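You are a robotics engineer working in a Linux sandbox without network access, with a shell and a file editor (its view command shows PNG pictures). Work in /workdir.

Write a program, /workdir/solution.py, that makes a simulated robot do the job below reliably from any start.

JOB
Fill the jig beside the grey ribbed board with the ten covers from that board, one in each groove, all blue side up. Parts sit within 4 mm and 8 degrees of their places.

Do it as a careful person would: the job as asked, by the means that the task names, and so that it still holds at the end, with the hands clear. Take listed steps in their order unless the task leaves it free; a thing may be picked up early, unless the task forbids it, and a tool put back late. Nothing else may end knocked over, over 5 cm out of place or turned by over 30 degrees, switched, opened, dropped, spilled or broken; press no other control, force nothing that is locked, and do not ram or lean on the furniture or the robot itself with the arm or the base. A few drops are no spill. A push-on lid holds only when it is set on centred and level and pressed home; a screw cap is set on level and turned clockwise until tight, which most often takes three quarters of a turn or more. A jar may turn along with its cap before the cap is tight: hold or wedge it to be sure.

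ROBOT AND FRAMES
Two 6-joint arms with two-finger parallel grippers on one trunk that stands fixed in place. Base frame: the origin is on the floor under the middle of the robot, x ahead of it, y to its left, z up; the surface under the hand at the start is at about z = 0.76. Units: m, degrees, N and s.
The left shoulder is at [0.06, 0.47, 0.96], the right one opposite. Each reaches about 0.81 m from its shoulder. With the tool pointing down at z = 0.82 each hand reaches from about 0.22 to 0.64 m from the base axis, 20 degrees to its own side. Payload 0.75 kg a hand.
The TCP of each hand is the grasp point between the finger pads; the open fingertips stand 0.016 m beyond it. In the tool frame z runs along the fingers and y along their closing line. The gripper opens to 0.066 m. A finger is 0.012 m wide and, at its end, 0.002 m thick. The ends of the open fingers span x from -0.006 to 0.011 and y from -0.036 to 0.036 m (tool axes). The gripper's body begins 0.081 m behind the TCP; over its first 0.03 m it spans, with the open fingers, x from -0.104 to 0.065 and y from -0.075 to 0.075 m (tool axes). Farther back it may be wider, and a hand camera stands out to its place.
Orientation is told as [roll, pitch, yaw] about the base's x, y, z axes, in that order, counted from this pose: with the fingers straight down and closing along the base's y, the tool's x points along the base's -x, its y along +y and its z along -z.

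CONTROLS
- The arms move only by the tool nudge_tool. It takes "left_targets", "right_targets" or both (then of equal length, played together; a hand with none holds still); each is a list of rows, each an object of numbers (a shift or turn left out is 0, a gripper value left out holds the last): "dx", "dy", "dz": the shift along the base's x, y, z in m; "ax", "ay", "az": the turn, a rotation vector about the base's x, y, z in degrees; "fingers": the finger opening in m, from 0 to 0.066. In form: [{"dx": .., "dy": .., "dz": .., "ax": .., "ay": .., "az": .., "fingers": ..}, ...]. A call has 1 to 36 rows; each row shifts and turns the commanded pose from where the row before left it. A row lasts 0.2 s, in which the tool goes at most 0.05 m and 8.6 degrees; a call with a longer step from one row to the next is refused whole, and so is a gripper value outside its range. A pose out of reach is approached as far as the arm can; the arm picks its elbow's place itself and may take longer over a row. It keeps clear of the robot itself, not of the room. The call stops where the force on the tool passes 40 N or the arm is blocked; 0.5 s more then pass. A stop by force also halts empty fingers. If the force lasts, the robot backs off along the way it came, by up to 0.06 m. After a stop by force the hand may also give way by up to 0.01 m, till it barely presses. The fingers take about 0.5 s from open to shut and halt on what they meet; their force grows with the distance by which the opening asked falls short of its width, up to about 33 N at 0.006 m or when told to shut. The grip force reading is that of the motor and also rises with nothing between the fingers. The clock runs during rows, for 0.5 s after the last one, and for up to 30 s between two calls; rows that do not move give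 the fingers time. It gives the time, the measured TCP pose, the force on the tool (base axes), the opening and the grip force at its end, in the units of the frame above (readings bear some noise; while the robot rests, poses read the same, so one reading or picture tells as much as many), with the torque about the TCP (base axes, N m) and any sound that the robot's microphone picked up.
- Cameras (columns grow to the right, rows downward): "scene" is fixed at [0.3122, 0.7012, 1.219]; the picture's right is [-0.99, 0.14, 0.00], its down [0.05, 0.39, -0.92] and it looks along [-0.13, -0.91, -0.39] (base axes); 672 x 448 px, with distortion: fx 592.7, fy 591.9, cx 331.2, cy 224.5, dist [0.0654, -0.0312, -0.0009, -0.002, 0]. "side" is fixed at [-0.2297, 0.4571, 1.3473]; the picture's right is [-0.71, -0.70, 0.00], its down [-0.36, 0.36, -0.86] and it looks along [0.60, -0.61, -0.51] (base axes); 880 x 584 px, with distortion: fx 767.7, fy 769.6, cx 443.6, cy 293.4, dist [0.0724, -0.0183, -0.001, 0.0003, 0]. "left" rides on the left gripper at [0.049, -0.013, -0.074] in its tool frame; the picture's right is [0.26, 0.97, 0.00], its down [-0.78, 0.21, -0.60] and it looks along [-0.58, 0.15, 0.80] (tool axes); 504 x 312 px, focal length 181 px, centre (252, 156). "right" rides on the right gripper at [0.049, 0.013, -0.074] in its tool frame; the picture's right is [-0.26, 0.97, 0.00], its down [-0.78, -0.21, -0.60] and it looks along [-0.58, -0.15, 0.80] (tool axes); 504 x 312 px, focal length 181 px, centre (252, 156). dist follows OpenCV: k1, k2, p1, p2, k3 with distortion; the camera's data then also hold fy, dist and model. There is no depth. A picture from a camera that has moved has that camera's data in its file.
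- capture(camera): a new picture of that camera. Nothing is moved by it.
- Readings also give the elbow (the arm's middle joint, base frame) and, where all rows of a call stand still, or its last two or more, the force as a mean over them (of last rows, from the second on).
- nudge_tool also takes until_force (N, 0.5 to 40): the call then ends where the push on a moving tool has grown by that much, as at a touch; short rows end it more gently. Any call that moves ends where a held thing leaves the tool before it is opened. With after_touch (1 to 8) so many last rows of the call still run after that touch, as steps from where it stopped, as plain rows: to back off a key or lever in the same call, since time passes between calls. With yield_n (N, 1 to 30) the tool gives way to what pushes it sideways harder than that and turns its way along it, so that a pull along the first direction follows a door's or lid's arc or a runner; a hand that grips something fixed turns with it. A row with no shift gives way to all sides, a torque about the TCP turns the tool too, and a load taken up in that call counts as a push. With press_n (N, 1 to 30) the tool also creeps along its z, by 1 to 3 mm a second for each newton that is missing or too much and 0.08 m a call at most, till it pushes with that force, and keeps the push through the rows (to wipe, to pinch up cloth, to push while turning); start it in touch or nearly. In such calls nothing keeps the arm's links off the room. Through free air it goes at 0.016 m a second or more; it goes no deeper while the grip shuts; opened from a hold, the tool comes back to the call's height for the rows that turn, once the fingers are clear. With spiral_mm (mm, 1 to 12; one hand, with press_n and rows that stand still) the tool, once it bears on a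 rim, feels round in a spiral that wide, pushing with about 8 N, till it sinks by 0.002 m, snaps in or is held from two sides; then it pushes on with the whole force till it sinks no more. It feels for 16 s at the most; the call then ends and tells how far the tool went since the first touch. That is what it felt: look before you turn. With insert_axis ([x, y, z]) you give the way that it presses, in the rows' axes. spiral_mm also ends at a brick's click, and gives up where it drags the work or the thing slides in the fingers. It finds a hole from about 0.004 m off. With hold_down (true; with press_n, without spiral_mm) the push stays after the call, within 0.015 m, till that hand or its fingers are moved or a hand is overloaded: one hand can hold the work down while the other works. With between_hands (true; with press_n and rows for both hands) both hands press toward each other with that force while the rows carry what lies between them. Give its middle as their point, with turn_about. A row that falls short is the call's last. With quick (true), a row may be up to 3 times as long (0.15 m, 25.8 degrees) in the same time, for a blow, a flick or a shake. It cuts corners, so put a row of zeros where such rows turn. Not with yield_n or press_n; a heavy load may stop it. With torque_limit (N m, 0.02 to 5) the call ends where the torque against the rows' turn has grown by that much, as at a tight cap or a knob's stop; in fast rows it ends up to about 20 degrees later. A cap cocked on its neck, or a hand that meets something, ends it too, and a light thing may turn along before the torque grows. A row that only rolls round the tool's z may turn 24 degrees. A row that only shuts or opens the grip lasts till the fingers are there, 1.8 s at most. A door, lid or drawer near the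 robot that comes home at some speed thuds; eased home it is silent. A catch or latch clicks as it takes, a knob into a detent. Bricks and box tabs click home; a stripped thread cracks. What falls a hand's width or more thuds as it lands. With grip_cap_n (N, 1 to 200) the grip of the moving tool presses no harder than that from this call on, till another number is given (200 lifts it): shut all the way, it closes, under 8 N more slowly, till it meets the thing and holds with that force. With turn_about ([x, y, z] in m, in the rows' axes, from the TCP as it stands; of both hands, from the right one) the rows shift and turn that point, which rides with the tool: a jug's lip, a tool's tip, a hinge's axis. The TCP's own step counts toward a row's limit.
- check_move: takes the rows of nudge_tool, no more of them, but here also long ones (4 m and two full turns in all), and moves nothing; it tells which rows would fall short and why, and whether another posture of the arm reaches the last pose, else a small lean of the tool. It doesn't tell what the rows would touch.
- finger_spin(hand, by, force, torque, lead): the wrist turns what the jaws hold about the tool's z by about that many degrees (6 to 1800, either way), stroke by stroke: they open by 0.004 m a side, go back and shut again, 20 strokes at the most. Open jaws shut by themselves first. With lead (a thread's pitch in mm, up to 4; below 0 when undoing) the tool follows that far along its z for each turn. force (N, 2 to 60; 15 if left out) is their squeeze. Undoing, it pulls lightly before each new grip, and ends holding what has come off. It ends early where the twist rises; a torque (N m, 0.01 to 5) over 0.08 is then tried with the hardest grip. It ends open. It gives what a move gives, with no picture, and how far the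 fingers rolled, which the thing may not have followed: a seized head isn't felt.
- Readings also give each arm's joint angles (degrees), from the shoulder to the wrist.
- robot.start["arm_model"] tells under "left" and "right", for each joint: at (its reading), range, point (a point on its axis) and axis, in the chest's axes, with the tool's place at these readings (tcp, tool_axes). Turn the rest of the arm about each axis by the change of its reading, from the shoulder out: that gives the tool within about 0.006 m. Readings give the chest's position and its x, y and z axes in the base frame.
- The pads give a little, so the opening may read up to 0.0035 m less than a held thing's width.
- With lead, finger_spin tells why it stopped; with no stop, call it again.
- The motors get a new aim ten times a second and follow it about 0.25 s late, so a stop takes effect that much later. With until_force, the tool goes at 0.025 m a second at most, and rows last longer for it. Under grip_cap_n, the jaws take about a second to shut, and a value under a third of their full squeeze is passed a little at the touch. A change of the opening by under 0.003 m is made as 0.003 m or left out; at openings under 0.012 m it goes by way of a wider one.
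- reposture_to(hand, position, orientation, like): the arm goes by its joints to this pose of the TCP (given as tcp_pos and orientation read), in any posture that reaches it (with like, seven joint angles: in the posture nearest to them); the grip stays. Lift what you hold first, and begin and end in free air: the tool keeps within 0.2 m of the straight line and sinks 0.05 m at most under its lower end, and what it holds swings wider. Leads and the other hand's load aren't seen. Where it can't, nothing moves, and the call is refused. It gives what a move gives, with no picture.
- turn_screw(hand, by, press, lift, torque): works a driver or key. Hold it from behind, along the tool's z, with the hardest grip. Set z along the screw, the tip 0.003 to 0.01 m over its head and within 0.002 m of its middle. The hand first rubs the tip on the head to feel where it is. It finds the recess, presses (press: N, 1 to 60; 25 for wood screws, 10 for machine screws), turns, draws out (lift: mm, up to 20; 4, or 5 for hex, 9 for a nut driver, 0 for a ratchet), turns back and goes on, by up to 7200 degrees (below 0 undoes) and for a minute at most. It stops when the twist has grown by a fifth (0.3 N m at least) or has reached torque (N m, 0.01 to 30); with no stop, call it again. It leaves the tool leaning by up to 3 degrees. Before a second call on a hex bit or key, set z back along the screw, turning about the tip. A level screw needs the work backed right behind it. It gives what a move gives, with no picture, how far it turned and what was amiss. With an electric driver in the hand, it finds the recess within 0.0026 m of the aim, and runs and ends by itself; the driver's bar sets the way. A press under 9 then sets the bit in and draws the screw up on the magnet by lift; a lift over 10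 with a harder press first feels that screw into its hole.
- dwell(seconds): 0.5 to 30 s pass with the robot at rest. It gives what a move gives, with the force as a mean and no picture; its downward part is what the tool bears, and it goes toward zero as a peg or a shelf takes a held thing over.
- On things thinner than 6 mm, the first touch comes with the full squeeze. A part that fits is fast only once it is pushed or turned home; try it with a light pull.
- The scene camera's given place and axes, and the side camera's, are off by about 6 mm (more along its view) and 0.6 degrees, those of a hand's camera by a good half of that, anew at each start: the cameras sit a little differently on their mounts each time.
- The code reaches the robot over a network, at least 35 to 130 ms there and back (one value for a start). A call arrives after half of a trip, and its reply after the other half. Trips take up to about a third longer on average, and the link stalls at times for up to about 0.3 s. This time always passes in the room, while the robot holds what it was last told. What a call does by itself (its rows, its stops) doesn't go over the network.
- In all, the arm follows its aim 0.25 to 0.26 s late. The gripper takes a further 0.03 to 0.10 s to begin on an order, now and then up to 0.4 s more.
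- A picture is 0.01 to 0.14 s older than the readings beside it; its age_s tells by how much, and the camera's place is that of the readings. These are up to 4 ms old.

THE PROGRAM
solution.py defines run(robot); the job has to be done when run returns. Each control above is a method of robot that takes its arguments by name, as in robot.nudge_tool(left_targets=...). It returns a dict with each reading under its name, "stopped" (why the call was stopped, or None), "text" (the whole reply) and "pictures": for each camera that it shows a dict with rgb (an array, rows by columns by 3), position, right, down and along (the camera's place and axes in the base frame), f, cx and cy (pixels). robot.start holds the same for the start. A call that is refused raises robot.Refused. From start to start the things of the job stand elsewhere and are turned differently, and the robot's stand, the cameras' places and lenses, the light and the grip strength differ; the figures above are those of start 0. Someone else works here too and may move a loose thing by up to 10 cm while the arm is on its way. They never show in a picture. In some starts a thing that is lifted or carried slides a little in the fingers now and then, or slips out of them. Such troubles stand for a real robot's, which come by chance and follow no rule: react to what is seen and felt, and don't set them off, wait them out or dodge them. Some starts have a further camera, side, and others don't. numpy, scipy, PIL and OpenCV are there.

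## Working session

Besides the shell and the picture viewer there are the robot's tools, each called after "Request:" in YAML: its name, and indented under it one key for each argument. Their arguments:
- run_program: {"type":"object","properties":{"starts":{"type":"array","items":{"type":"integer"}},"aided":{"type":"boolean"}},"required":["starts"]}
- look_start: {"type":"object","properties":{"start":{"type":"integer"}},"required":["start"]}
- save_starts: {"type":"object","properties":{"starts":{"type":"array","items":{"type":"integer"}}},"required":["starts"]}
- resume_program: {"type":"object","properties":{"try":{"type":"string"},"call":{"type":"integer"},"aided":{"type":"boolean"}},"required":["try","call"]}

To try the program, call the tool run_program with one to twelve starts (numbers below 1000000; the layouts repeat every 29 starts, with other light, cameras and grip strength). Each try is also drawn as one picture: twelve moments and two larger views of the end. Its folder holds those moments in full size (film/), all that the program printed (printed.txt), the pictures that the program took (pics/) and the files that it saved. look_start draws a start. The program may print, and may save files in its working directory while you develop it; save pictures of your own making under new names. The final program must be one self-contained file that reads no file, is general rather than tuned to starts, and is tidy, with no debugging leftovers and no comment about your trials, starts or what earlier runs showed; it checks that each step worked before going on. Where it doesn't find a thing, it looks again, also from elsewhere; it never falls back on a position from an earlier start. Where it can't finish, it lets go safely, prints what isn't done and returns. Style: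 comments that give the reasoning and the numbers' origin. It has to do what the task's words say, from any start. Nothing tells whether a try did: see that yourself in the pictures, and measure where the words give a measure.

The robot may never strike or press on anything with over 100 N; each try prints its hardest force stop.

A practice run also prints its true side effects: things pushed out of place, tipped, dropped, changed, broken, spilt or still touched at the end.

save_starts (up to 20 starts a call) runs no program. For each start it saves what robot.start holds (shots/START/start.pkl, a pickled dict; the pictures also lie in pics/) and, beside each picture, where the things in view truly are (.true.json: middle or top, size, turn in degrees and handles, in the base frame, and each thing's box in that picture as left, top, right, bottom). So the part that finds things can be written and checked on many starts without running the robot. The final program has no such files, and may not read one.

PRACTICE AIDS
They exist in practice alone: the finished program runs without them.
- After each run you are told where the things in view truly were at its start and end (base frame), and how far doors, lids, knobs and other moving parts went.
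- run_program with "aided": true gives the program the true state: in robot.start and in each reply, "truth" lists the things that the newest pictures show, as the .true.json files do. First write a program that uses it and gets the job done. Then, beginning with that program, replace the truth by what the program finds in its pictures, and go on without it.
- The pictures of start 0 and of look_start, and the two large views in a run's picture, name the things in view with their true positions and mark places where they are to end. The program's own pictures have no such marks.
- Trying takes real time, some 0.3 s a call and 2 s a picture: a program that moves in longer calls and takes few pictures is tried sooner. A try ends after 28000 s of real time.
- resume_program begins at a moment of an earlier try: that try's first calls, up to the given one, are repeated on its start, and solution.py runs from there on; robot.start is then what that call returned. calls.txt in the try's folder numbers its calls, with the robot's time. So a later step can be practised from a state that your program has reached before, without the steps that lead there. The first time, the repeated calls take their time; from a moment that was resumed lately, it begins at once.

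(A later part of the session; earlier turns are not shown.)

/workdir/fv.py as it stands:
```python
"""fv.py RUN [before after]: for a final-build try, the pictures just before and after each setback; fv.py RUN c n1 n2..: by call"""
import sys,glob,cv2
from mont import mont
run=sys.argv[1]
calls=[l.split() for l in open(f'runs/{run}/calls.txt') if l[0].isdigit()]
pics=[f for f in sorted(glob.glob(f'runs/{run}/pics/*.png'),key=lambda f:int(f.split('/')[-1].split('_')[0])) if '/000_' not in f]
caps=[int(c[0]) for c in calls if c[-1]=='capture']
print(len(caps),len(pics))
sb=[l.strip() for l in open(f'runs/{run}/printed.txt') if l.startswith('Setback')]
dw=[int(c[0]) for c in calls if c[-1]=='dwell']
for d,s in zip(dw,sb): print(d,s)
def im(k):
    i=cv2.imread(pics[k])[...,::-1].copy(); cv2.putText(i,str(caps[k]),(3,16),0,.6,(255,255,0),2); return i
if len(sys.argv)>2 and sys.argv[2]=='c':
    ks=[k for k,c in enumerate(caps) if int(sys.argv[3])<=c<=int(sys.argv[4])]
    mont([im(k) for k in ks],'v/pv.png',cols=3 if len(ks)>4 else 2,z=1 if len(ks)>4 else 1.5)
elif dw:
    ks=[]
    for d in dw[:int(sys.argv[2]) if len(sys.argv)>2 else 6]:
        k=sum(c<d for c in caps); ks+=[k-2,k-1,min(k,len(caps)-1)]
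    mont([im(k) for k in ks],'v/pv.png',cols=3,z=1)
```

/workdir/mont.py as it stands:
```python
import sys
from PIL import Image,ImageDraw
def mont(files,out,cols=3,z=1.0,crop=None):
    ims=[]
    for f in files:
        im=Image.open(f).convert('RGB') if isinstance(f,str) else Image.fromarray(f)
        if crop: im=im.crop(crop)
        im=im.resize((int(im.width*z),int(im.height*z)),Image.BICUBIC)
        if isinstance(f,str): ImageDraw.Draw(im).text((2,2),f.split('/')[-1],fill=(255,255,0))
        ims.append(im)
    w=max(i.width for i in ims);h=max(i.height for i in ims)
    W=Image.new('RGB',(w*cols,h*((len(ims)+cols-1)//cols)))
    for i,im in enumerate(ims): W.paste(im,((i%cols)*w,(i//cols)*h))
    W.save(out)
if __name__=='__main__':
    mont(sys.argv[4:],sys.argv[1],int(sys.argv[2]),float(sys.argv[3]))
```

```bash
cd /workdir && sed -n 1,420p src/50_job*
```

```text
# ---------------------------------------------------------------------------
# The job
# ---------------------------------------------------------------------------

HOVER = 25 * MM          # the last look before a grip or a release is taken from this far
PICK_WIDTH = 24 * MM     # 5 mm to spare on each side, and the neighbours are 26 mm away
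RELEASE_WIDTH = 15.5 * MM  # the least that is over 3 mm more than a grip; smaller changes aren't made directly
FINGER_ROOM = 3.7 * MM   # over seated covers, which flip out if an edge is touched: 1 mm of pad, 2.5 mm of error
COMB_WIDTH = 26 * MM     # takes in a cover that has ridden up to the crest between two grooves
PRESS_WIDTH = 8 * MM     # both fingertips are on one cover's face
HANDOVER_WIDTH = 45 * MM
SIDE_FORCE = 10          # N; a cover weighs a few grams, and one that slips from a hard grip is flung far
END_FORCE = 30           # N; its round ends give the pads little to hold
GRIP_DEPTH = 3.3 * MM    # below a blue face; at about 1 mm the closing fingers roll the cover over
GRIP_OFFSET = 9 * MM     # off the middle: clear of the ribs, and with room for the other hand
HAND_GAP = 19 * MM       # between two hands on one cover; their fingertips are 10 mm wide
LEANS = np.arange(-30, 31, 5) * DEG   # about the closing line; 15 degrees give 55 mm more reach
MOST_STEPS = 300         # a blue cover takes two steps and an orange one five, so about 40 in all
MOST_SETBACKS = 40       # room for every cover to slip, and for each to be hard to pick up again
MOST_COMBINGS = 3        # of one cover; if it still seems rolled then, the pictures mislead
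MOST_ROLL = 7.5 * DEG    # rolls are seen to about 3 degrees; up to 10 a cover rights itself, from 14 it stays
MOST_MOVED = 0.16        # someone may move a thing by 0.1 m; what is seen much farther off is something else
DETOUR = 25              # what putting a cover down and taking it up again counts, like degrees of lean
# How far from its aim a cover may be let go: it has 2 mm of play lengthwise, and the round groove centres it across.
RELEASE_MISS = np.array([2 * MM, 1.1 * MM, 0.8 * MM, 4 * DEG, 4 * DEG, 1.5 * DEG])
# Scores of spot_on_jig, for orange and for blue: what a tidy jig stays under, and what a cover gives even in glare.
SURE_ON_JIG, FAINT_ON_JIG = (0.42, 0.12), (0.12, 0.05)
SURE_STRAY = 0.85        # of a cover's outline; the ends of other jigs on the bench fit up to 0.8 of it
HALF_TURN = spin(z=np.pi)
BENCH = [np.array([x, y]) for x in (0.3, 0.45) for y in np.arange(-0.3, 0.31, 0.15)]   # places to search
MAT_SPOTS = [pose((x, y, TABLE), (0, 0, np.pi / 2))   # x counts from the line over which covers are carried
             for x in np.arange(-0.08, 0.05, 0.02) for y in np.arange(-0.33, 0.28, 0.03)]


class Cover:
    """A cover whose frame lies in its rim, with z toward the side that the hand sees."""

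    def __init__(self, T, blue, likeness=1.0):
        self.pose, self.blue, self.likeness = T, blue, likeness
        self.gripped_at = T     # for one in the fingers: where it was before it may have slid
        self.by_ends = False    # to be gripped so, instead of by its sides
        self.deep = False       # so far between the fingers that it would fall too far into its groove
        self.on_edge = False    # rolled by a quarter turn in the fingers
        self.set_aside = False  # to be put down, so that the hand is free to look round

    def corners(self):
        depth = -COVER_THICK if self.blue else COVER_THICK
        return apply(self.pose, [[x, y, z] for x in (-33 * MM, 33 * MM) for y in (-7 * MM, 7 * MM) for z in (0, depth)])


def grasp(blue, lean, offset=GRIP_OFFSET):
    """The tip's pose in a cover's frame. The pads have to span the 2.3 mm of straight wall at the rim,
    but in the jig each millimetre beyond that adds to the cover's fall."""
    depth = GRIP_DEPTH - 2.5 * MM * abs(np.sin(lean)) if blue else 1.2 * MM
    return shift(offset, 0, -depth) @ FINGERS_DOWN @ spin(y=lean)


def grasps(blue):
    return np.array([grasp(blue, lean) for lean in LEANS])


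def end_grasp(lean):
    """The same for a grip by the two ends, with the fingertips' lower corners on the centre line."""
    return spin(z=np.pi / 2) @ FINGERS_DOWN @ spin(y=lean) @ shift(np.clip(lean / (10 * DEG), -1, 1) * 3 * MM)


def both_ways(poses):
    """Each pose, and next to it the same turned by half a turn."""
    return np.array([T @ turn for T in poses for turn in (np.eye(4), HALF_TURN)]).reshape(-1, 4, 4)


def within(T, half, points):
    return (np.abs(apply(inv(T), points)[..., :2]) < half).all(-1)


def distance(T, point):
    return np.linalg.norm(T[:2, 3] - point[:2])


def skew(A, B):
    """The angle between two things that are alike at both ends, seen from above."""
    return np.arcsin(abs(np.sin(heading(A) - heading(B))))


def fingertips(tip, width, inner=COVER_HALF[1] + MM):
    """Points under the ends of both fingers, on their way from this opening in to a cover's sides."""
    return apply(tip, [[x, side * y, 0] for x in np.linspace(-4.6 * MM, 5.5 * MM, 5) for side in (1, -1)
                       for y in np.linspace(inner, width / 2 + 3 * MM, 4)])


class Job:
    def __init__(self, robot):
        self.robot = robot
        self.left, self.right = self.arms = Arm(robot, "left"), Arm(robot, "right")
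        self.board = self.jig = None
        self.loose = []                # covers that lie about; those on the board move with it
        self.filled = np.zeros(len(GROOVES), bool)    # with a cover, blue side up
        self.askew = np.zeros(len(GROOVES), bool)     # which is rolled
        self.pressed = np.zeros(len(GROOVES), bool)   # level, since a hand was last at work there
        self.combings = np.zeros(len(GROOVES), int)
        self.parked, self.drawn_back = set(), set()
        self.bad_spots = []            # resting places that weren't seen to be free
        self.misses = []               # (arm, place) of grips that failed
        self.views = []                # the last inspection's pictures, each with the jig's pose in it
        self.stock_taken = self.upset = self.done = False
        self.setbacks = self.searches = 0
        self.last_place = np.array([0.33, 0.0])   # where a hand last had a cover

    def other(self, arm):
        return self.right if arm is self.left else self.left

    def holder(self):
        return next((arm for arm in self.arms if arm.held), None)

    def park(self, arm):
        if arm not in self.parked:
            arm.pass_through(shift(0.31, 0.38 * arm.outward, 1.0) @ FINGERS_DOWN)
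            self.parked.add(arm)

    def use(self, arm):
        """The arms share the middle of the bench, so only one works there at a time."""
        self.park(self.other(arm))
        self.parked.discard(arm)

    # What lies where

    def on_board(self, T):
        return within(self.board, BOARD_HALF + 10 * MM, T[:3, 3])

    def at_edge(self, T):
        """Whether a cover at T may lean on the board's edge."""
        near, well_inside = (within(self.board, BOARD_HALF + margin * MM, T[:3, 3]) for margin in (30, -10))
        return near and not well_inside

    def on_jig(self, T):
        return self.jig is not None and within(self.jig, JIG_HALF, T[:3, 3])

    def cluttered(self):
        return any(self.on_jig(cover.pose) for cover in self.loose)

    def sunk(self, T):
        """Whether a cover at T lies lengthwise in a groove."""
        return within(self.jig, [6 * MM, JIG_HALF[1] - 9 * MM], T[:3, 3]) and skew(T, self.jig) < 8 * DEG

    def in_groove(self, cover):
        """The same for a loose cover; a blue one in a groove wouldn't count as loose."""
        return not cover.blue and self.sunk(cover.pose)

    def hide_jig(self, picture):
        """Orange covers are told by their outline, which the jig's own edges would mimic."""
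        corners = itertools.product(*zip(-JIG_HALF - MM, JIG_HALF + MM), (0, TABLE - JIG_TOP))
        picture.hide(apply(self.jig, list(corners)))

    def seat(self, groove):
        return self.jig @ shift(0, GROOVES[groove], SEAT)

    def ground(self, points, without=None):
        """The height of what lies under each point, leaving out a cover at the given pose."""
        height = np.full(points.shape[:-1], TABLE)
        height[within(self.board, BOARD_HALF, points)] = TABLE + 3 * MM
        for x in (-57, -19, 19, 57):
            height[within(self.board @ shift(x * MM), [2.5 * MM, 96 * MM], points)] = BOARD_TOP
        if self.jig is not None:
            height[within(self.jig, JIG_HALF, points)] = JIG_TOP
            for groove in np.flatnonzero(self.filled):
                height[within(self.seat(groove), COVER_HALF + MM, points)] = JIG_TOP + SEAT
        for cover in self.loose:
            if cover is not without:
                under = within(cover.pose, COVER_HALF, points)
                height[under] = np.maximum(height[under], cover.pose[2, 3] + (0 if cover.blue else COVER_THICK))
        return height

    def resting(self, picture, T, blue, without):
        """The pose of a cover seen at T if it rests on what lies under it: it bridges the
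        two supports, one on each side of its middle, that hold the middle highest."""
        T = pose(T[:3, 3], (0, 0, heading(T)))
        s = np.arange(0.5, 28, 1) * MM
        ahead, behind = (self.ground(apply(T, np.outer(s * side, [1, 0, 0])), without) for side in (1, -1))
        slope = (ahead[:, None] - behind) / (s[:, None] + s)
        middle = behind + slope * s - 0.002 * np.abs(slope)
        best = np.unravel_index(middle.argmax(), middle.shape)
        return picture.along_ray(T, middle[best] + blue * COVER_THICK) @ spin(y=-np.arctan(slope[best]))

    def measure(self, picture, T, blue, without=None):
        """The cover at about pose T, or None if no cover's outline is there."""
        def refine(T, lay):
            for _ in range(2):
                fit = fit_cover(picture, lay(T), blue, picture.spread(4 * MM, 6 * DEG, 0.5 * MM, 1 * DEG))
                T = fit.pose
            return fit

        def on_mat(T):
            return picture.along_ray(flat(T, T[2, 3]), TABLE + blue * COVER_THICK)

        fit = refine(T, lambda T: self.resting(picture, T, blue, without))
        # One that seems to lean on the jig may as well lie on the mat beside it; only its size tells.
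        middle = apply(on_mat(T), np.outer([-15 * MM, 0, 15 * MM], [1, 0, 0]))
        if self.ground(middle, without).max() == TABLE:
            fit = max(fit, refine(T, on_mat), key=lambda fit: fit.count)
        T = fit.pose
        note("    cover", blue, T[:3, 3] / MM, round(heading(T) / DEG), fit.count, round(fit.share, 2))  # DEV
        # A cover fills 40 % of this rectangle; the edge of an orange jig fills far more.
        alone = blue or within(self.board, BOARD_HALF, T[:3, 3]) or picture.shares(T, COVER_HALF + 6 * MM)[3] < 0.58
        # Highlights can take up much of the outline, and of a cover that stands on edge only one side fits.
        # That won't do for a new find on the mat, where glare can look alike, nor for one that bridges two covers.
        known, _, *colours = picture.from_above(T, COVER_HALF - [5 * MM, MM], 1.5 * MM)[0].mean(1)
        broken = np.mean(sum(colours) < 0.2 * known) > 0.1
        note("     gap", np.mean(sum(colours) < 0.2 * known))  # DEV
        least = 0.75 if broken else 0.35 if without or within(self.board, BOARD_HALF - 10 * MM, T[:3, 3]) else 0.65
        sure = fit.count >= 18 and fit.share > least
        return Cover(T, blue, fit.share) if sure and alone else None

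    def covers_in(self, picture, around, half, wanted, colours=(True, False)):
        """The covers in a rectangle, one by one, but for those that are known by then."""
        for blue in colours:
            for T in spot_covers(picture, flat(around, BOARD_TOP + 2 * MM), half, blue):
                cover = wanted(T) and self.measure(picture, T, blue)
                if cover and not self.is_known(cover.pose):
                    yield cover

    def gather(self, *where):
        for cover in self.covers_in(*where):
            self.loose.append(cover)

    def is_known(self, T, without=None, across=9 * MM):
        return any(within(known.pose, [25 * MM, across], T[:3, 3]) and skew(T, known.pose) < 20 * DEG
                   for known in self.loose if known is not without)

    def missed_by(self, T):
        """The arm for each failed try to pick up a cover at T."""
        return [arm for arm, place in self.misses if distance(T, place) < 0.02]

    def missing(self):
        return len(GROOVES) - self.filled.sum() - len(self.loose)

    def see_board(self, arm, picture, point, radius):
        if self.board is None:
            riders, fits = [], find_boards(picture, shift(*point), radius, 90, [])
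        else:
            riders = [cover for cover in self.loose if self.on_board(cover.pose)]
            parts = [resting_part(inv(self.board) @ cover.pose, cover.blue) for cover in riders
                     if abs(cover.pose[2, 3] - BOARD_TOP - cover.blue * COVER_THICK) < MM
                     and cover.pose[2, 2] > np.cos(2 * DEG)]
            fits = [fit for fit in find_boards(picture, shift(*point) @ spin(z=heading(self.board)), radius, 45, parts)
                    if distance(fit.pose, self.board[:2, 3]) < MOST_MOVED]
        if not fits:
            return False
        board = flat(arm.level(picture, max(fits, key=lambda fit: fit.count), BOARD_TOP), BOARD_TOP)
        if self.board is None:
            # The board stands 0.11 to 0.16 m inside the bench's edge, and tools lie 0.14 m or more behind it.
            self.left.inland = self.right.inland = np.clip(board[0, 3] + 0.03, 0.35, 0.46)
        for cover in riders:
            cover.pose = board @ inv(self.board) @ cover.pose
        self.board = board
        note("  board", board[:3, 3] / MM, round(heading(board) / DEG, 1))  # DEV
        return True

    def see_jig(self, arm, picture, point, radius):
        """Other jigs stand on the bench too: ours is the empty one nearest the board, and is then followed."""
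        if self.jig is None:
            last = self.board
            fits = [fit for fit in find_jigs(picture, shift(*point), radius, 90, [])
                    if picture.shares(fit.pose, JIG_HALF - 8 * MM)[2] < 0.05]
        else:
            last, parts = self.jig, [seated_part(groove) for groove in np.flatnonzero(self.filled & ~self.askew)]
            fits = [fit for fit in find_jigs(picture, shift(*point) @ spin(z=heading(last)), radius, 60, parts)
                    if distance(fit.pose, last[:2, 3]) < MOST_MOVED]
        if not fits:
            return False
        fit = max(fits, key=lambda fit: fit.count - 0.5 * distance(fit.pose, last[:2, 3]) / MM)
        self.jig = flat(arm.level(picture, fit, JIG_TOP), JIG_TOP)
        note("  jig", self.jig[:3, 3] / MM, round(heading(self.jig) / DEG, 1))  # DEV
        return True

    def track_board(self, arm, picture):
        """From close by: where the board was, or where someone has moved it."""
        return any(self.see_board(arm, picture, self.board[:2, 3], radius) for radius in (0.04, 0.13))

    def track_jig(self, arm, picture):
        return any(self.see_jig(arm, picture, self.jig[:2, 3], radius) for radius in (0.04, 0.13))

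    def overview(self, point, height, arm=None):
        """A picture from above a point. The fingers hide least just ahead of the camera."""
        arm = arm or (self.left if point[1] > 0 else self.right)
        self.use(arm)
        ahead = np.array([min(point[0], 0.47), point[1]]) - arm.shoulder[:2]
        tips = arm.shoulder[:2] + unit(ahead) * min(np.linalg.norm(ahead) - 0.35 * height, 0.51)
        view = pose((*tips, TABLE + height), (0, 0, np.arctan2(ahead[1], ahead[0]))) @ FINGERS_DOWN
        arm.go(view, OPEN)
        return arm, arm.look()

    def seek(self, see, guess, arm=None):
        """Look for the board or the jig where it should be, then farther and farther from there.
        An arm that is given is about to work there, and looks from lower down."""
        for point in [guess] + sorted(BENCH, key=lambda point: np.linalg.norm(point - guess)):
            viewer, picture = self.overview(point, 0.12 if arm else 0.23, arm)
            if see(viewer, picture, point, 0.15):
                return picture
        raise Setback("the board or the jig isn't to be seen")

    def point_at(self, place, offset, back):
        """The arm and the tip's pose, in the frame of a place, that point at it with least effort."""
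        options = [(arm, lean, turn @ shift(offset) @ FINGERS_DOWN @ spin(y=lean) @ shift(z=-back))
                   for arm in self.arms for turn in (np.eye(4), HALF_TURN) for lean in LEANS]
        arm, _, tip = min(options, key=lambda option: option[0].effort(place @ option[2]) + abs(option[1]) / DEG)
        self.use(arm)
        return arm, tip

    def view_jig(self, along, back):
        """A picture of the jig from over a point along it, with its middle in the part that the fingers leave free."""
        for _ in range(3):
            arm, tip = self.point_at(self.jig @ shift(y=along), 15 * MM, back)
            arm.go(self.jig @ shift(y=along) @ tip, OPEN)
            picture, was = arm.look(), self.jig
            if not self.track_jig(arm, picture):
                self.seek(self.see_jig, self.jig[:2, 3])
            elif distance(self.jig, was[:2, 3]) < 0.03:
                return picture
        raise Setback("the jig isn't to be seen from close above")

    def inspect_jig(self):
        """Which grooves are filled, and which covers are rolled; any other cover there counts as loose."""
        def rolls(picture, grooves):
            """A row for each groove: the roll weighted by its sureness, and that weight."""
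            found = np.zeros((len(GROOVES), 2))
            for groove in grooves:
                roll, doubt = fit_roll(picture, self.jig, groove) or (0, np.inf)
                found[groove] = roll / doubt ** 2, 1 / doubt ** 2
            return found

        self.filled[:] = self.askew[:] = False
        self.loose = [cover for cover in self.loose if not (cover.blue and self.on_jig(cover.pose))]
        self.views = [(self.view_jig(0, 0.1), self.jig)]
        picture = copy.deepcopy(self.views[0][0])
        blue = np.array([picture.shares(self.seat(groove), COVER_HALF - [6 * MM, 2 * MM])[2]
                         for groove in range(len(GROOVES))])
        seen = 0.05 * rolls(picture, np.flatnonzero(blue > 0.5))   # from straight above, rolls are a poor guess
        self.filled = seen[:, 1] > 0
        for groove in np.flatnonzero(self.filled):
            picture.hide(Cover(self.seat(groove), True).corners())
        self.gather(picture, self.jig, JIG_HALF + 10 * MM, lambda T: not self.on_board(T), [True])
        # Other blue that lies lengthwise in a groove is a cover that is rolled, or half hidden by one that is.
        self.loose = [cover for cover in self.loose if not (cover.blue and self.sunk(cover.pose))]
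        # A roll shows best at a slant, so each half of the jig is seen from over the other.
        for end in (-1, 1):
            self.views.append((self.view_jig(end * 40 * MM, 0.04), self.jig))
            seen += rolls(self.views[-1][0], np.flatnonzero(self.filled & (end * GROOVES < 0)))
        self.askew = np.abs(seen[:, 0]) > MOST_ROLL * seen[:, 1]
        for T in spot_on_jig(self.views, True, blue > 0.3, SURE_ON_JIG[True]):
            T = self.jig @ T
            if not (self.sunk(T) or self.is_known(T)):
                self.loose.append(Cover(T, True))
        tipped = [groove for groove in self.grooves() if blue[groove] > 0.3]
        self.filled[tipped] = self.askew[tipped] = True
        note(" filled", self.filled.astype(int), "askew", np.flatnonzero(self.askew), "rolls", seen[:, 0] / np.maximum(seen[:, 1], 1e-9) / DEG)  # DEV

    def take_stock(self):
        """Find all ten covers: in the jig, on the board, or else on the mat."""
        self.loose, self.bad_spots = [], []
        if self.jig is not None:
            self.inspect_jig()
        # The hand's cameras see the bench in front of the robot from about its middle.
        guess = np.array([0.36, 0.08]) if self.board is None else self.board[:2, 3]
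        picture = self.seek(self.see_board, guess)
        if distance(self.board, guess) > 0.05:
            picture = self.seek(self.see_board, self.board[:2, 3])
        self.gather(picture, self.board, BOARD_HALF + 10 * MM, self.on_board)
        if self.jig is None:
            self.seek(self.see_jig, self.board[:2, 3] - [0, 0.18])

        if self.missing() > 0:
            if not self.views:
                self.inspect_jig()
            if not self.cluttered():   # else more may show once the jig is cleared
                self.search()
        self.stock_taken = True
        note(" stock", len(self.loose), self.filled.sum(), [(c.blue, (c.pose[:3, 3] / MM).round()) for c in self.loose if not self.on_board(c.pose)])  # DEV

    def search(self):
        """Look for covers that have fallen: on the jig, where they hardly show, or on the mat. A false
        find would hide that one still lies in a groove, so doubtful finds come last."""
        def on_jig(blue, least):
            return [Cover(self.jig @ T, blue) for T in spot_on_jig(self.views, blue, self.filled, least[blue])]

        def accept(cover):
            # From this high, the two arms' pictures disagree by up to 20 mm.
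            across = 9 * MM if self.on_jig(cover.pose) else 22 * MM
            if self.missing() > 0 and not self.is_known(cover.pose, across=across):
                self.loose.append(cover)

        def doubt(cover):
            near = self.at_edge(cover.pose) or within(self.jig, JIG_HALF + 30 * MM, cover.pose[:3, 3])
            return len(self.missed_by(cover.pose)) // 2 + (not near)

        for cover in on_jig(False, SURE_ON_JIG):
            accept(cover)
        # Glare and the fingers hide other things from another place, so no two searches are alike.
        aside, doubtful = [0.04, 0.06] * np.sin(np.array([2.4, 1.7]) * self.searches), []
        self.searches += 1
        for point in [self.last_place] + sorted(BENCH, key=lambda point: np.linalg.norm(point - self.last_place)):
            if self.missing() <= 0:
                return
            arm, picture = self.overview(point + aside, 0.16)
            if distance(self.board, point) < 0.15 and self.see_board(arm, picture, self.board[:2, 3], 0.04):
                self.gather(picture, self.board, BOARD_HALF + 10 * MM, self.on_board)
            margin = 0 if self.see_jig(arm, picture, self.jig[:2, 3], 0.04) else 15 * MM
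            self.hide_jig(picture)

            # Covers in trays and other jigs aren't ours: a stray one has mat round it.
            def stray(T):
                return (not self.on_board(T) and not within(self.jig, JIG_HALF + margin, T[:3, 3])
                        and picture.shares(T, COVER_HALF + 12 * MM)[1] > 0.25)

            for cover in self.covers_in(picture, shift(*point), np.full(2, 0.13), stray):
                if cover.likeness > SURE_STRAY and len(self.missed_by(cover.pose)) < 2:
                    accept(cover)
                else:
                    doubtful.append(cover)
```

```bash
cd /workdir && sed -n 421,1000p src/50_job*
```

```text
        # The least likely are only tried when nothing else is left to do.
        doubtful += on_jig(True, FAINT_ON_JIG) + on_jig(False, FAINT_ON_JIG)
        for cover in sorted(doubtful, key=lambda cover: (doubt(cover), -cover.likeness)):
            if doubt(cover) == 0 or not self.loose:
                accept(cover)

    def look(self, arm):
        """A picture. If the hand holds a cover, its place in the fingers is measured anew, as it may slide."""
        picture = arm.look()
        if arm.held and not arm.held.on_edge:
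            expected = picture.tip @ arm.held.gripped_at
            pivot = inv(arm.held.gripped_at)[:3, 3] * [1, 0, 0]
            # The jaws fix the cover across; it can only slide and swing between them.
            spread = [5 * MM, 0.4 * MM, (2.5 if arm.held.deep else 1.2) * MM, 1 * DEG, 4 * DEG, 0.7 * DEG]
            starts = [shift(x * MM) @ spin(y=a * DEG) for x, a in ((0, 0), (-5, 0), (5, 0), (0, -10), (0, 10))]
            fits = [fit_cover(picture, expected, arm.held.blue, spread, expected @ T, pivot) for T in starts]
            fit = max(fits, key=lambda fit: fit.count + 2 * (fit is fits[0]))
            note("   held", gap(np.eye(4), inv(expected) @ fit.pose) / np.repeat([MM, DEG], 3), "tip in cover", inv(inv(picture.tip) @ fit.pose)[:3, 3] / MM, fit.count, round(fit.share, 2), fit.doubt / np.repeat([MM, DEG], 3))  # DEV
            if fit.count >= 15:
                arm.held.pose = inv(picture.tip) @ fit.pose
                slid = gap(expected, fit.pose)
                if np.linalg.norm(slid[:3]) > 2.5 * MM or np.linalg.norm(slid[3:]) > 4 * DEG:
                    arm.held.gripped_at = arm.held.pose
        if arm.held:
            picture.hide(apply(picture.tip, arm.held.corners()))
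        return picture

    # Planning

    def grooves(self):
        """The grooves that are still empty and have nothing lying over them."""
        def free(groove):
            line = apply(self.seat(groove), np.outer(np.linspace(-30, 30, 13) * MM, [1, 0, 0]))
            return not any(within(cover.pose, COVER_HALF + 5 * MM, line).any() for cover in self.loose)

        return [groove for groove in np.flatnonzero(~self.filled) if free(groove)]

    def to_straighten(self):
        return np.flatnonzero(self.askew & (self.combings < MOST_COMBINGS))

    def spots(self):
        """Free resting places for a cover: on the board's ribs, or on the mat."""
        def free(T):
            area = apply(T, [[x * MM, y * MM, 0] for x in range(-42, 43, 7) for y in range(-24, 25, 6)])
            return self.ground(area).max() <= T[2, 3] + MM and all(distance(T, spot) > 0.02 for spot in self.bad_spots)

        slots = [self.board @ shift(x, y) for x in ROWS for y in SLOTS]
        return [T for T in slots + list(shift(self.left.inland) @ MAT_SPOTS) if free(T)]

    def to_grooves(self, arm, grips):
        """The effort for each free groove, both ways round (rows), and each grip (columns)."""
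        return arm.effort(both_ways([self.seat(groove) for groove in self.grooves()])[:, None] @ grips)

    def to_spots(self, arm, grips, spots):
        """The same for resting places, counting in the way from there to the jig with the better arm."""
        places, onward = both_ways(spots)[:, None] @ shift(z=COVER_THICK), np.full(len(spots), 2e3)
        for helper in self.arms:
            rest = self.to_grooves(helper, grasps(True)).min(0, initial=1e3) + np.abs(LEANS) / DEG
            ways = (helper.effort(places @ grasps(True)) + rest).reshape(-1, 2 * len(LEANS))
            onward = np.minimum(onward, ways.min(1))
        # On the ribs the fingertips have more room than on the mat; far to the side, neither the board
        # nor the jig is in view to level the hand by; and near the bench's edge a cover may fall off.
        x, y, z = places[:, 0, :3, 3].T
        drawbacks = (z < BOARD_TOP) * (5 + 0.05 * np.abs(y) / MM) + 0.1 * (arm.inland - x).clip(0) / MM
        return arm.effort(places @ grips) + (DETOUR + np.repeat(onward, 2) + drawbacks)[:, None]

    def onward(self, arm):
        """For each lean, the effort from a blue cover in this hand to the jig."""
        grips = grasps(True)
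        ways = np.vstack([self.to_grooves(arm, grips), self.to_spots(arm, grips, self.spots())])
        return ways.min(0, initial=3e3) + np.abs(LEANS) / DEG

    def choose(self):
        """The easiest cover to deal with next, with the arm, the way round and the lean to take it."""
        onward = {arm: self.onward(arm) for arm in self.arms}
        options = []
        for cover in self.loose:
            # One that lies over the jig is in the way of the others.
            urgency = 500 * within(self.jig, JIG_HALF + 5 * MM, cover.pose[:3, 3])
            missed = self.missed_by(cover.pose)
            # With no room beside it, a cover is taken by its ends, and with none there either it waits for
            # the others to go. A grip can spare about half its depth. Every third try is made the other way.
            spare = (1.6 if cover.blue else 2.2) * MM
            beside, beyond = (max(min(grip[0] for grip in self.grips(cover, by_ends, 0)) - spare, 0)
                              for by_ends in (False, True))
            urgency -= 40 * min(beside, beyond) / MM
            cover.by_ends = (self.in_groove(cover) or beyond < beside) != (len(missed) % 3 == 2)
            grips = np.array([end_grasp(lean) for lean in LEANS]) if cover.by_ends else grasps(cover.blue)
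            for arm in self.arms:
                rest = onward[arm] if cover.blue else np.abs(LEANS) / DEG + 4 * DETOUR + onward[self.other(arm)].min()
                ways = both_ways([cover.pose])
                effort = arm.effort(ways[:, None] @ grips) + rest + 2 * cover.by_ends * np.abs(LEANS) / DEG
                way, lean = np.unravel_index(effort.argmin(), effort.shape)
                cost = effort[way, lean] + 30 * missed.count(arm) - urgency
                options.append((cost, arm, cover, ways[way], LEANS[lean]))
        effort, arm, cover, cover.pose, lean = min(options, key=lambda option: option[0])
        if effort == np.inf:
            raise Setback("no loose cover is within reach")
        note("choose", arm.side, cover.blue, cover.pose[:3, 3] / MM, round(heading(cover.pose) / DEG), "lean", round(lean / DEG), "effort", round(effort))  # DEV
        return arm, cover, lean

    # Handling

    def lacking(self, cover, tip, width):
        """How much higher the hand has to be for its fingers to clear what lies round a cover; may be negative."""
        backs = [apply(tip, finger_corners(width + MM, side, range(2, 17, 2))) for side in (1, -1)]
        points = np.vstack([fingertips(tip, width, COVER_HALF[0 if width == OPEN else 1] + MM), *backs])
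        return (self.ground(points, cover) + 0.4 * MM - points[:, 2]).max()

    def grips(self, cover, by_ends, lean):
        """The grips of one kind on a cover, each as what it lacks, the tip's pose and the opening."""
        if by_ends:
            # A groove keeps a cover within 2 mm of its middle.
            centring = -0.6 * (inv(self.jig) @ cover.pose)[0, 3] * self.in_groove(cover) * self.jig[:3, 0]
            middle = shift(*centring) @ cover.pose @ shift(z=-2.5 * MM if cover.blue else -1.2 * MM)
            grips = [(middle @ shift(y=y * MM) @ end_grasp(lean), OPEN) for y in (0, -2, 2, -4, 4)]
        else:
            grips = [(cover.pose @ grasp(cover.blue, lean, x * MM) @ shift(y=y * MM), PICK_WIDTH - narrower * MM)
                     for x in range(-24, 25, 3) for y, narrower in ((0, 0), (0, 5), (-1, 5), (1, 5))]
        return [(self.lacking(cover, tip, width), tip, width) for tip, width in grips]

    def clear_grip(self, cover, lean, last=None):
        """A grip and an opening with which the fingers touch nothing but the cover; at best the last one."""
        def cost(grip):
            rise, tip, width = grip
            if_off = max(self.lacking(cover, tip @ shift(x), width) for x in (-1.5 * MM, 1.5 * MM))
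            return max(rise, 0) + 0.1 * max(if_off, 0) + 0.04 * (distance(tip, best[:2, 3]) - width)

        grips = self.grips(cover, cover.by_ends, lean)
        best = last if last is not None else grips[0][1] if cover.by_ends else cover.pose @ grasp(cover.blue, lean)
        rise, tip, width = min(grips, key=cost)
        # A deep grip is safer against slips, and an orange cover isn't let fall into a groove from it.
        return shift(z=np.clip(rise, 0 if cover.blue else -2.8 * MM, 2.2 * MM)) @ tip, width

    def find_again(self, arm, cover):
        """Measure a cover from just above it, with the hand levelled by what the cover lies on."""
        picture = arm.look()
        if self.on_board(cover.pose):
            # From over its edge, too little of the board may be in view.
            if not (self.track_board(arm, picture) or self.at_edge(cover.pose)):
                raise Setback("the board isn't where it was")
        elif within(self.jig, JIG_HALF + 40 * MM, cover.pose[:3, 3]):
            on_jig = inv(self.jig) @ cover.pose
            if self.track_jig(arm, picture):
                cover.pose = self.jig @ on_jig
            elif self.on_jig(cover.pose):
                raise Setback("the jig isn't where it was")
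        if self.on_jig(cover.pose):
            near = spot_on_jig([(picture, self.jig)], cover.blue, self.filled, FAINT_ON_JIG[cover.blue],
                               flat(inv(self.jig) @ cover.pose, 0), np.full(2, 12 * MM), 20)
            seen = near and Cover(self.resting(picture, self.jig @ near[0], cover.blue, cover), cover.blue)
            note("    on jig", near and (near[0][:3, 3] / MM, round(heading(near[0]) / DEG)))  # DEV
        else:
            if not cover.blue:
                self.hide_jig(picture)
            near = [T for T in spot_covers(picture, cover.pose, np.full(2, 20 * MM), cover.blue, 30)
                    if not self.is_known(T, cover)]
            seen = self.measure(picture, min(near, key=lambda T: distance(T, cover.pose[:2, 3]), default=cover.pose),
                                cover.blue, cover)
        if not seen:
            raise Setback("a cover isn't where it was")
        cover.pose = seen.pose
        return picture

    def feel_height(self, arm, cover, tip, width):
        """Where pictures don't give the hand's height, touch the ground with the fingers on both sides of the cover."""
        def room(tip):
            points = fingertips(tip, width, width / 2)
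            return (points[:, 2] - self.ground(points, cover)).min()

        arm.settle(shift(z=12 * MM) @ tip, [3 * MM, 1.5 * MM, 3 * MM], width)
        for beyond in (3 * MM, 6 * MM, 9 * MM):
            arm.press(tip[2, 3] - room(tip) - beyond)
            note("  felt", beyond / MM, room(arm.tip) / MM)  # DEV
            if room(arm.tip) > 1.8 * MM - beyond:
                arm.lift -= room(arm.tip)
                arm.doubt, arm.levelled_at = np.array([0.4 * MM, arm.doubt[1]]), arm.tip
                break
        arm.move_by([0, 0, HOVER])

    def pick(self, arm, cover, lean):
        self.use(arm)
        self.misses.append((arm, cover.pose[:2, 3]))
        if self.at_edge(cover.pose):   # so the board is seen by the same arm at least once
            self.seek(self.see_board, self.board[:2, 3], arm)
        # One from the jig is set aside, as it may have hidden others.
        from_jig = within(self.jig, JIG_HALF + 20 * MM, cover.pose[:3, 3]) and not self.on_board(cover.pose)
        felt = missed = False
        tip, width = self.clear_grip(cover, lean)
        for _ in range(8):
            arm.go(shift(z=HOVER) @ tip, width)
            was = cover.pose
            picture = self.find_again(arm, cover)
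            tip, width = self.clear_grip(cover, lean, cover.pose @ inv(was) @ tip)
            away = gap(shift(z=HOVER) @ tip, arm.tip)
            note("  away", away / np.repeat([MM, DEG], 3))  # DEV
            if np.linalg.norm(away[:3]) > 10 * MM or np.linalg.norm(away[3:]) > 8 * DEG:
                continue
            if picture.doubt[0] > 1.1 * MM and not felt:
                self.feel_height(arm, cover, tip, width)
                felt = True
                continue
            # The finger that touches first rolls a blue cover on its belly, by 15 degrees for each millimetre.
            across = (0.8 if cover.blue or cover.by_ends else 1.5) * MM
            aim = shift(z=-1.2 * MM * missed) @ tip
            # The hand comes straight down past whatever stands near the fingers.
            near = apply(aim, [[x * MM, y * MM, 0] for x in range(-21, 22, 3) for y in range(-48, 49, 3)])
            plumb = self.ground(near).max() + MM - aim[2, 3]
            # The open fingers clear a cover's ends by only 2 mm, and one may come down on it.
            for aside in (0, 2 * MM, -2 * MM)[:1 + 2 * cover.by_ends]:
                arm.settle(aim @ shift(y=aside), [2 * MM, across, 0.6 * MM], width, plumb=plumb)
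                if arm.tip[2, 3] < tip[2, 3] + 2 * MM:
                    break
            # A finger that has come down on a rib would drag the board along.
            if arm.tip[2, 3] < tip[2, 3] + COVER_THICK:
                arm.shut(END_FORCE if cover.by_ends else SIDE_FORCE)
            note("  shut", arm.width, apply(inv(tip), arm.tip[:3, 3]) / MM)  # DEV
            # The hand may rise while the fingers shut, which leaves them too high on the cover.
            if arm.grips_cover() and (missed or arm.tip[2, 3] < tip[2, 3] + (1.8 if cover.blue else 3.5) * MM):
                break
            arm.set_fingers(width)
            arm.move_by([0, 0, HOVER])
            if missed:
                raise Setback("the fingers don't close on a cover")
            missed = True
        else:
            raise Setback("the hand doesn't get above the cover")
        self.loose.remove(cover)
        arm.held = (Cover if cover.by_ends else centred)(inv(arm.tip) @ cover.pose, cover.blue)
        if from_jig:
            arm.held.set_aside, self.stock_taken = True, False
        arm.move_by([0, 0, HOVER])
        self.misses = [miss for miss in self.misses if distance(cover.pose, miss[1]) > 0.03]
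        self.look(arm)

    def release_pose(self, arm, place, room):
        """The tip's pose that holds the cover right over a place, just clear and with room under the fingertips."""
        tip = place @ inv(arm.held.pose)
        points = fingertips(tip, RELEASE_WIDTH)
        return shift(z=max((self.ground(points) + room - points[:, 2]).max(), MM)) @ tip

    def let_go(self, arm):
        width = OPEN if arm.width > RELEASE_WIDTH else PICK_WIDTH if arm.held.on_edge else RELEASE_WIDTH
        arm.held = None
        arm.set_fingers(width)
        arm.move_by([0, 0, HOVER])

    def fill(self, arm, groove, way):
        """Only 2 mm are left between seated covers, too little for a finger. So the cover is let go
        with its belly in the groove's mouth and the fingertips just above its neighbours."""
        def target():
            return self.release_pose(arm, self.seat(groove) @ (HALF_TURN if way else np.eye(4)), FINGER_ROOM)

        note("fill", arm.side, groove, way)  # DEV
        arm.go(shift(z=HOVER) @ target())
        for attempt in range(9):
            if not self.track_jig(arm, self.look(arm)):
                raise Setback("the jig isn't where it was")
            tip = target()
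            if arm.effort(tip, FULL_REACH) == np.inf:
                return
            miss = gap(np.eye(4), inv(self.seat(groove)) @ arm.tip @ inv(tip) @ self.seat(groove))
            note("  miss", miss / np.repeat([MM, DEG], 3), "fall", round(((tip @ arm.held.pose)[2, 3] - JIG_TOP - SEAT) / MM, 1))  # DEV
            if (np.abs(miss) < RELEASE_MISS * (1 + attempt / 10)).all():
                break
            if np.linalg.norm(miss[:2]) > 12 * MM or np.linalg.norm(miss[3:]) > 8 * DEG:
                arm.go(shift(z=HOVER) @ tip)
            elif not arm.settle(tip, [1.6 * MM, 0.8 * MM, 0.6 * MM]) and arm.tip[2, 3] > tip[2, 3] + 1.2 * MM:
                raise Setback("something is in the way over a groove")
        else:
            raise Setback("the cover doesn't come to its groove")
        self.let_go(arm)
        self.filled[groove], self.pressed[:] = True, False
        picture = arm.look()
        if not self.track_jig(arm, picture):
            raise Setback("the jig doesn't look as it should")
        for near in np.flatnonzero(self.filled & (np.abs(GROOVES - GROOVES[groove]) < 20 * MM)):
            if near == groove or picture.shares(self.seat(near), COVER_HALF)[0] > 0.7:
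                roll, doubt = fit_roll(picture, self.jig, near) or (np.inf, 0)
                if abs(roll) > MOST_ROLL + 1.5 * doubt and self.combings[near] < MOST_COMBINGS:
                    raise Setback("a cover may not lie level in its groove")

    def press_level(self, groove):
        """Friction keeps a rolled cover so, and a roll of up to 13 degrees hardly shows. So both fingertips,
        side by side on its face, press each cover level. If it is seen to be rolled, they first close
        just above its neighbours, which pushes its raised edge back into the groove."""
        note("press", groove, self.askew[groove])  # DEV
        arm, tip = self.point_at(self.seat(groove), 0, 0)
        tip = shift(z=-fingertips(tip, PRESS_WIDTH)[:, 2].min()) @ tip
        for height in (HOVER, 10 * MM):
            arm.go(self.seat(groove) @ shift(z=height) @ tip, COMB_WIDTH)
            if not self.track_jig(arm, arm.look()):
                raise Setback("the jig isn't where it was")
        if self.askew[groove]:
            self.combings[groove] += 1
            self.pressed[max(groove - 1, 0):groove + 2] = False
            arm.settle(self.seat(groove) @ shift(z=2 * MM) @ tip, [3 * MM, 0.8 * MM, 0.5 * MM])
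            arm.set_fingers(COMB_WIDTH / 2)
        arm.settle(self.seat(groove) @ shift(z=6 * MM) @ tip, [3 * MM, 0.6 * MM, MM], PRESS_WIDTH)
        if arm.width > PRESS_WIDTH + 2 * MM:
            raise Setback("the fingers are too far apart to press on a cover")
        arm.press((self.seat(groove) @ tip)[2, 3] - 2 * MM)
        note("  pressed", apply(inv(self.seat(groove) @ tip), arm.tip[:3, 3]) / MM, round(arm.width / MM, 1))  # DEV
        self.pressed[groove] = True
        arm.move_by([0, 0, HOVER])

    def put_down(self, arm, spot):
        """Leave the cover on a resting place, from where either arm can take it."""
        def place():
            return spot @ shift(z=arm.held.blue * COVER_THICK)

        note("put", arm.side, spot[:3, 3] / MM)  # DEV
        self.bad_spots.append(spot[:2, 3])   # till it is seen to be free
        on_board = inv(self.board) @ spot
        arm.go(shift(z=HOVER) @ place() @ inv(arm.held.pose))
        picture = self.look(arm)
        if self.on_board(spot):
            if not self.track_board(arm, picture):
                return
            spot = self.board @ on_board
            _, _, blue, orange = picture.shares(spot, COVER_HALF + [3 * MM, 12 * MM])
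            if blue + orange > 0.1 or distance(place() @ inv(arm.held.pose), arm.tip[:2, 3]) > 15 * MM:
                return
        else:
            self.track_board(arm, picture) or self.track_jig(arm, picture)
            _, mat, blue, _ = picture.shares(spot, COVER_HALF + [8 * MM, 14 * MM])
            if mat + blue < 0.9 or mat < 0.3:
                return
        self.bad_spots.pop()
        cover = Cover(place(), arm.held.blue)
        arm.settle(self.release_pose(arm, cover.pose, 2 * MM), [2 * MM, 2 * MM, MM])
        self.let_go(arm)
        self.loose.append(cover)

    def turn_over(self, giver):
        """The hands meet level and face to face, so the taker gets the cover from its blue side."""
        taker = self.other(giver)
        self.parked.clear()
        note("turn over", giver.side)  # DEV
        # 0.14 m up, the grippers' bodies clear the bench by 0.06 m.
        meeting = shift(min(giver.inland, 0.43), np.clip(self.board[1, 3], -0.02, 0.12), TABLE + 0.14)
        meeting = meeting @ spin(x=-np.pi / 2) @ spin(y=np.pi * (giver is self.right))
        giver.go(meeting @ inv(giver.held.pose))
        self.look(giver)
        face = giver.tip @ giver.held.pose @ spin(y=np.pi)
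        offset = np.clip(HAND_GAP - inv(giver.held.pose)[0, 3], GRIP_OFFSET, 20 * MM)
        # Seen against the other hand, the cover's distance is only known to 5 mm, so reach well past it.
        grip = grasp(True, 0, offset) @ shift(z=10 * MM - GRIP_DEPTH)

        taker.go(face @ grip @ shift(z=-0.1), HANDOVER_WIDTH)
        spread = np.array([15 * MM, 15 * MM, 12 * MM, 3 * DEG, 4 * DEG, 6 * DEG])
        for stand_off in (60 * MM, 25 * MM):
            taker.settle(face @ grip @ shift(z=-stand_off), np.full(3, 5 * MM), back=30 * MM)
            picture = taker.look()
            starts = spot_covers(picture, face, np.full(2, 30 * MM), True, 18) + [face]
            fit = max((fit_cover(picture, face, True, spread, T) for T in starts), key=lambda fit: fit.count)
            note("  face", gap(np.eye(4), inv(face) @ fit.pose) / np.repeat([MM, DEG], 3), fit.count, round(fit.share, 2), fit.doubt / np.repeat([MM, DEG], 3))  # DEV
            if fit.count < 20 or fit.share < 0.6:
                raise Setback("the cover isn't to be seen in the other hand")
            face, spread = fit.pose, np.hypot(fit.doubt, np.repeat([3 * MM, 0.5 * DEG], 3))
        taker.settle(face @ grip, [2 * MM, 1.2 * MM, 1.2 * MM], back=30 * MM)
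        held = centred(inv(taker.tip) @ face, True)
        taker.shut(SIDE_FORCE)
        if not taker.grips_cover():
            raise Setback("the second hand didn't close on the cover")
        giver.held, taker.held, held.deep = None, held, True
        giver.set_fingers(HANDOVER_WIDTH)
        giver.move_by(-0.06 * giver.tip[:3, 2])
        self.use(taker)
        self.look(taker)

    def deliver(self, arm):
        if not (arm.held.blue or arm.held.set_aside):
            return self.turn_over(arm)
        self.use(arm)
        grip, spots = inv(arm.held.pose)[None], self.spots()
        direct, detour = self.to_grooves(arm, grip), self.to_spots(arm, grip, spots)
        if not (arm.held.deep or arm.held.set_aside) and direct.min(initial=np.inf) < detour.min(initial=np.inf):
            self.fill(arm, self.grooves()[direct.argmin() // 2], direct.argmin() % 2)
        elif detour.min(initial=np.inf) < np.inf:
            self.put_down(arm, both_ways(spots)[detour.argmin()])
        else:
            raise Setback("there is no place within reach for the cover")

    def back_off(self):
        """After a setback: the commands are set anew, and the hands draw back from whatever they are at."""
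        reply = self.robot.dwell(seconds=0.5)
        for arm in self.arms:
            arm.read(reply)
            arm.take_over()
        for arm in sorted(self.arms, key=lambda arm: arm.held is not None):
            if arm not in self.parked | self.drawn_back:
                self.drawn_back.add(arm)   # only once, even if this is cut short
                level = arm.tip[2, 2] > -0.5
                if arm.held:
                    arm.held.set_aside = True
                else:
                    arm.set_fingers(HANDOVER_WIDTH if level else max(arm.width, RELEASE_WIDTH))
                arm.move_by(-0.05 * arm.tip[:3, 2] if level else [0, 0, HOVER])
        self.drawn_back.clear()

    def step(self):
        """Do the next thing that the job needs."""
        if self.holder():
            self.deliver(self.holder())
        elif not self.stock_taken:
            self.take_stock()
        elif len(self.to_straighten()) and not self.cluttered():
            self.press_level(self.to_straighten()[0])
            self.inspect_jig()
        elif self.filled.all() and not self.pressed.all():
            self.press_level(self.pressed.argmin())
        elif self.filled.all():
            self.inspect_jig()
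            self.done = self.filled.all() and not len(self.to_straighten())
        elif self.loose:
            self.pick(*self.choose())
        else:
            raise Setback("a cover is missing")

    def leave(self, patient):
        """Put down what is held, on a resting place while there is patience, and take the hands away."""
        for arm in self.arms:
            if arm.held and patient:
                arm.held.set_aside = True
                return self.deliver(arm)
        for arm in self.arms:
            if arm.held:
                arm.go(flat(arm.tip @ FINGERS_DOWN, JIG_TOP + 10 * MM) @ FINGERS_DOWN)
                self.let_go(arm)
        for arm in self.arms:
            self.park(arm)

    def attempt(self, action, *arguments):
        """After a setback the hands draw back first, and then stock is taken anew."""
        holder = self.holder()
        try:
            if self.upset:
                self.back_off()
                self.upset = False
            action(*arguments)
        except (Setback, ValueError) as setback:   # the latter from a fit that has nothing to go by
            print(f"Setback: {setback}.")
            self.stock_taken, self.upset, self.setbacks = False, True, self.setbacks + 1
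        if holder:
            self.last_place = holder.carried_to

    def work(self):
        for arm in self.arms:
            arm.take_over()
        for _ in range(MOST_STEPS):
            if not self.done and self.setbacks < MOST_SETBACKS:
                self.attempt(self.step)
        for tries in range(10):
            if len(self.parked) < len(self.arms):
                self.attempt(self.leave, tries < 5)
        self.report()

    def report(self):
        undone = [f"groove {groove + 1} has no cover with its blue side up" for groove in np.flatnonzero(~self.filled)]
        undone += [f"the cover in groove {groove + 1} may not lie level" for groove in np.flatnonzero(self.askew)]
        undone += [f"the {arm.side} hand isn't clear of the work" for arm in self.arms if arm not in self.parked]
        if not (self.done or undone):
            undone = ["the last look at the jig"]
        print("Not done: " + "; ".join(undone) + "." if undone else "All ten covers lie in the jig, blue side up.")


def centred(T, blue):
    """A cover at T in the tip frame, once the jaws have shut on it: midway between them and square to them."""
    return Cover(shift(T[0, 3], 0, T[2, 3]) @ FINGERS_DOWN @ spin(y=np.arctan2(T[2, 0], -T[0, 0])), blue)


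def run(robot):
    Job(robot).work()
```

```bash
cd /workdir && python3 fv.py 039_start109 3 | head -8; cat runs/039_start109/printed.txt | head -8; head -5 runs/039_start109/calls.txt; python3 fv.py 039_start109 3 >/dev/null; cat dv.py build.py
```

```text
402 402
46 Setback: the right hand has lost its cover.
71 Setback: the jig isn't to be seen from close above.
96 Setback: the jig isn't to be seen from close above.
121 Setback: the jig isn't to be seen from close above.
146 Setback: the jig isn't to be seen from close above.
171 Setback: the jig isn't to be seen from close above.
196 Setback: the jig isn't to be seen from close above.
Setback: the right hand has lost its cover.
Setback: the jig isn't to be seen from close above.
Setback: the jig isn't to be seen from close above.
Setback: the jig isn't to be seen from close above.
Setback: the jig isn't to be seen from close above.
Setback: the jig isn't to be seen from close above.
Setback: the jig isn't to be seen from close above.
Setback: the jig isn't to be seen from close above.
1 1.0 s reposture_to
2 1.8 s reposture_to
3 5.2 s nudge_tool
4 10.6 s nudge_tool
5 10.6 s capture
"""offline helpers on top of the current sources"""
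import pickle,sys
for _f in ('10_geom','30_vision','40_arm','50_job'): exec(open(f'/workdir/src/{_f}.py').read())
from mont import mont
np.set_printoptions(precision=2,suppress=True,linewidth=200)
QUIET=[True]
def note(*a):
    if not QUIET[0]: print(*a)
def trace(p): pass
class Run:
    def __init__(s,name):
        s.st,s.log=pickle.load(open(f'/workdir/runs/{name}/log.pkl','rb'))
        s.caps=[i for i,(n,kw,r) in enumerate(s.log) if n=='capture']
        s.gain={k:white_balance(s.st['pictures'][k]['rgb']) for k in ('left','right')}
    def width(s,i,side):
        for n,kw,r in s.log[i::-1]:
            if side+'_width' in r: return r[side+'_width']
        return s.st[side+'_width']
    def pic(s,k):
        i=s.caps[k-1];n,kw,r=s.log[i];side=kw['camera'];c=dict(r['pictures'][side]);c['rgb']=cv2.imdecode(c['rgb'],1);z=r['state']
        p=Picture(c,z['tip'],z['mount'],s.gain[side],s.width(i,side),z['doubt']);p.truth=r.get('truth');p.side=side;p.raw=c['rgb'];return p
def draw(pic,os,z=3,crop=None):
    im=cv2.resize(getattr(pic,'raw',pic.rgb.astype(np.uint8)),None,fx=z,fy=z,interpolation=cv2.INTER_CUBIC)
    for o in os:
        for p in o['u']: cv2.circle(im,tuple(((p+.5)*z).clip(-1e4,1e4).astype(int).tolist()),1,(255,0,255),-1)
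        for p,r in zip(o['tgt'],o['r']): cv2.circle(im,tuple(((p+.5)*z).astype(int).tolist()),1,(255,255,0) if abs(r)<.7 else (255,0,0),-1)
    if crop: im=im[crop[1]*z:crop[3]*z,crop[0]*z:crop[2]*z]
    return im
def cls(p):
    c=p.classes;return (c[...,:1]*128+c[...,1:2]*[-128,30,-128]+c[...,2:3]*[-128,-60,127]+c[...,3:]*[127,0,-128]).astype(np.uint8)
U=np.repeat([MM,DEG],3)
import sys
final = 'final' in sys.argv
parts = ['10_geom', '30_vision', '40_arm', '50_job'] + ([] if final else ['90_dev'])
s = ''.join(open(f'src/{p}.py').read() for p in parts)
for a in sys.argv[1:]:
    if a.endswith('.py'): s += open(a).read()
if final: s = ''.join(l for l in s.splitlines(True) if not l.rstrip().endswith('# DEV'))
compile(s, 'solution.py', 'exec')
open('solution.py', 'w').write(s)
print(len(s.splitlines()), 'lines')
```

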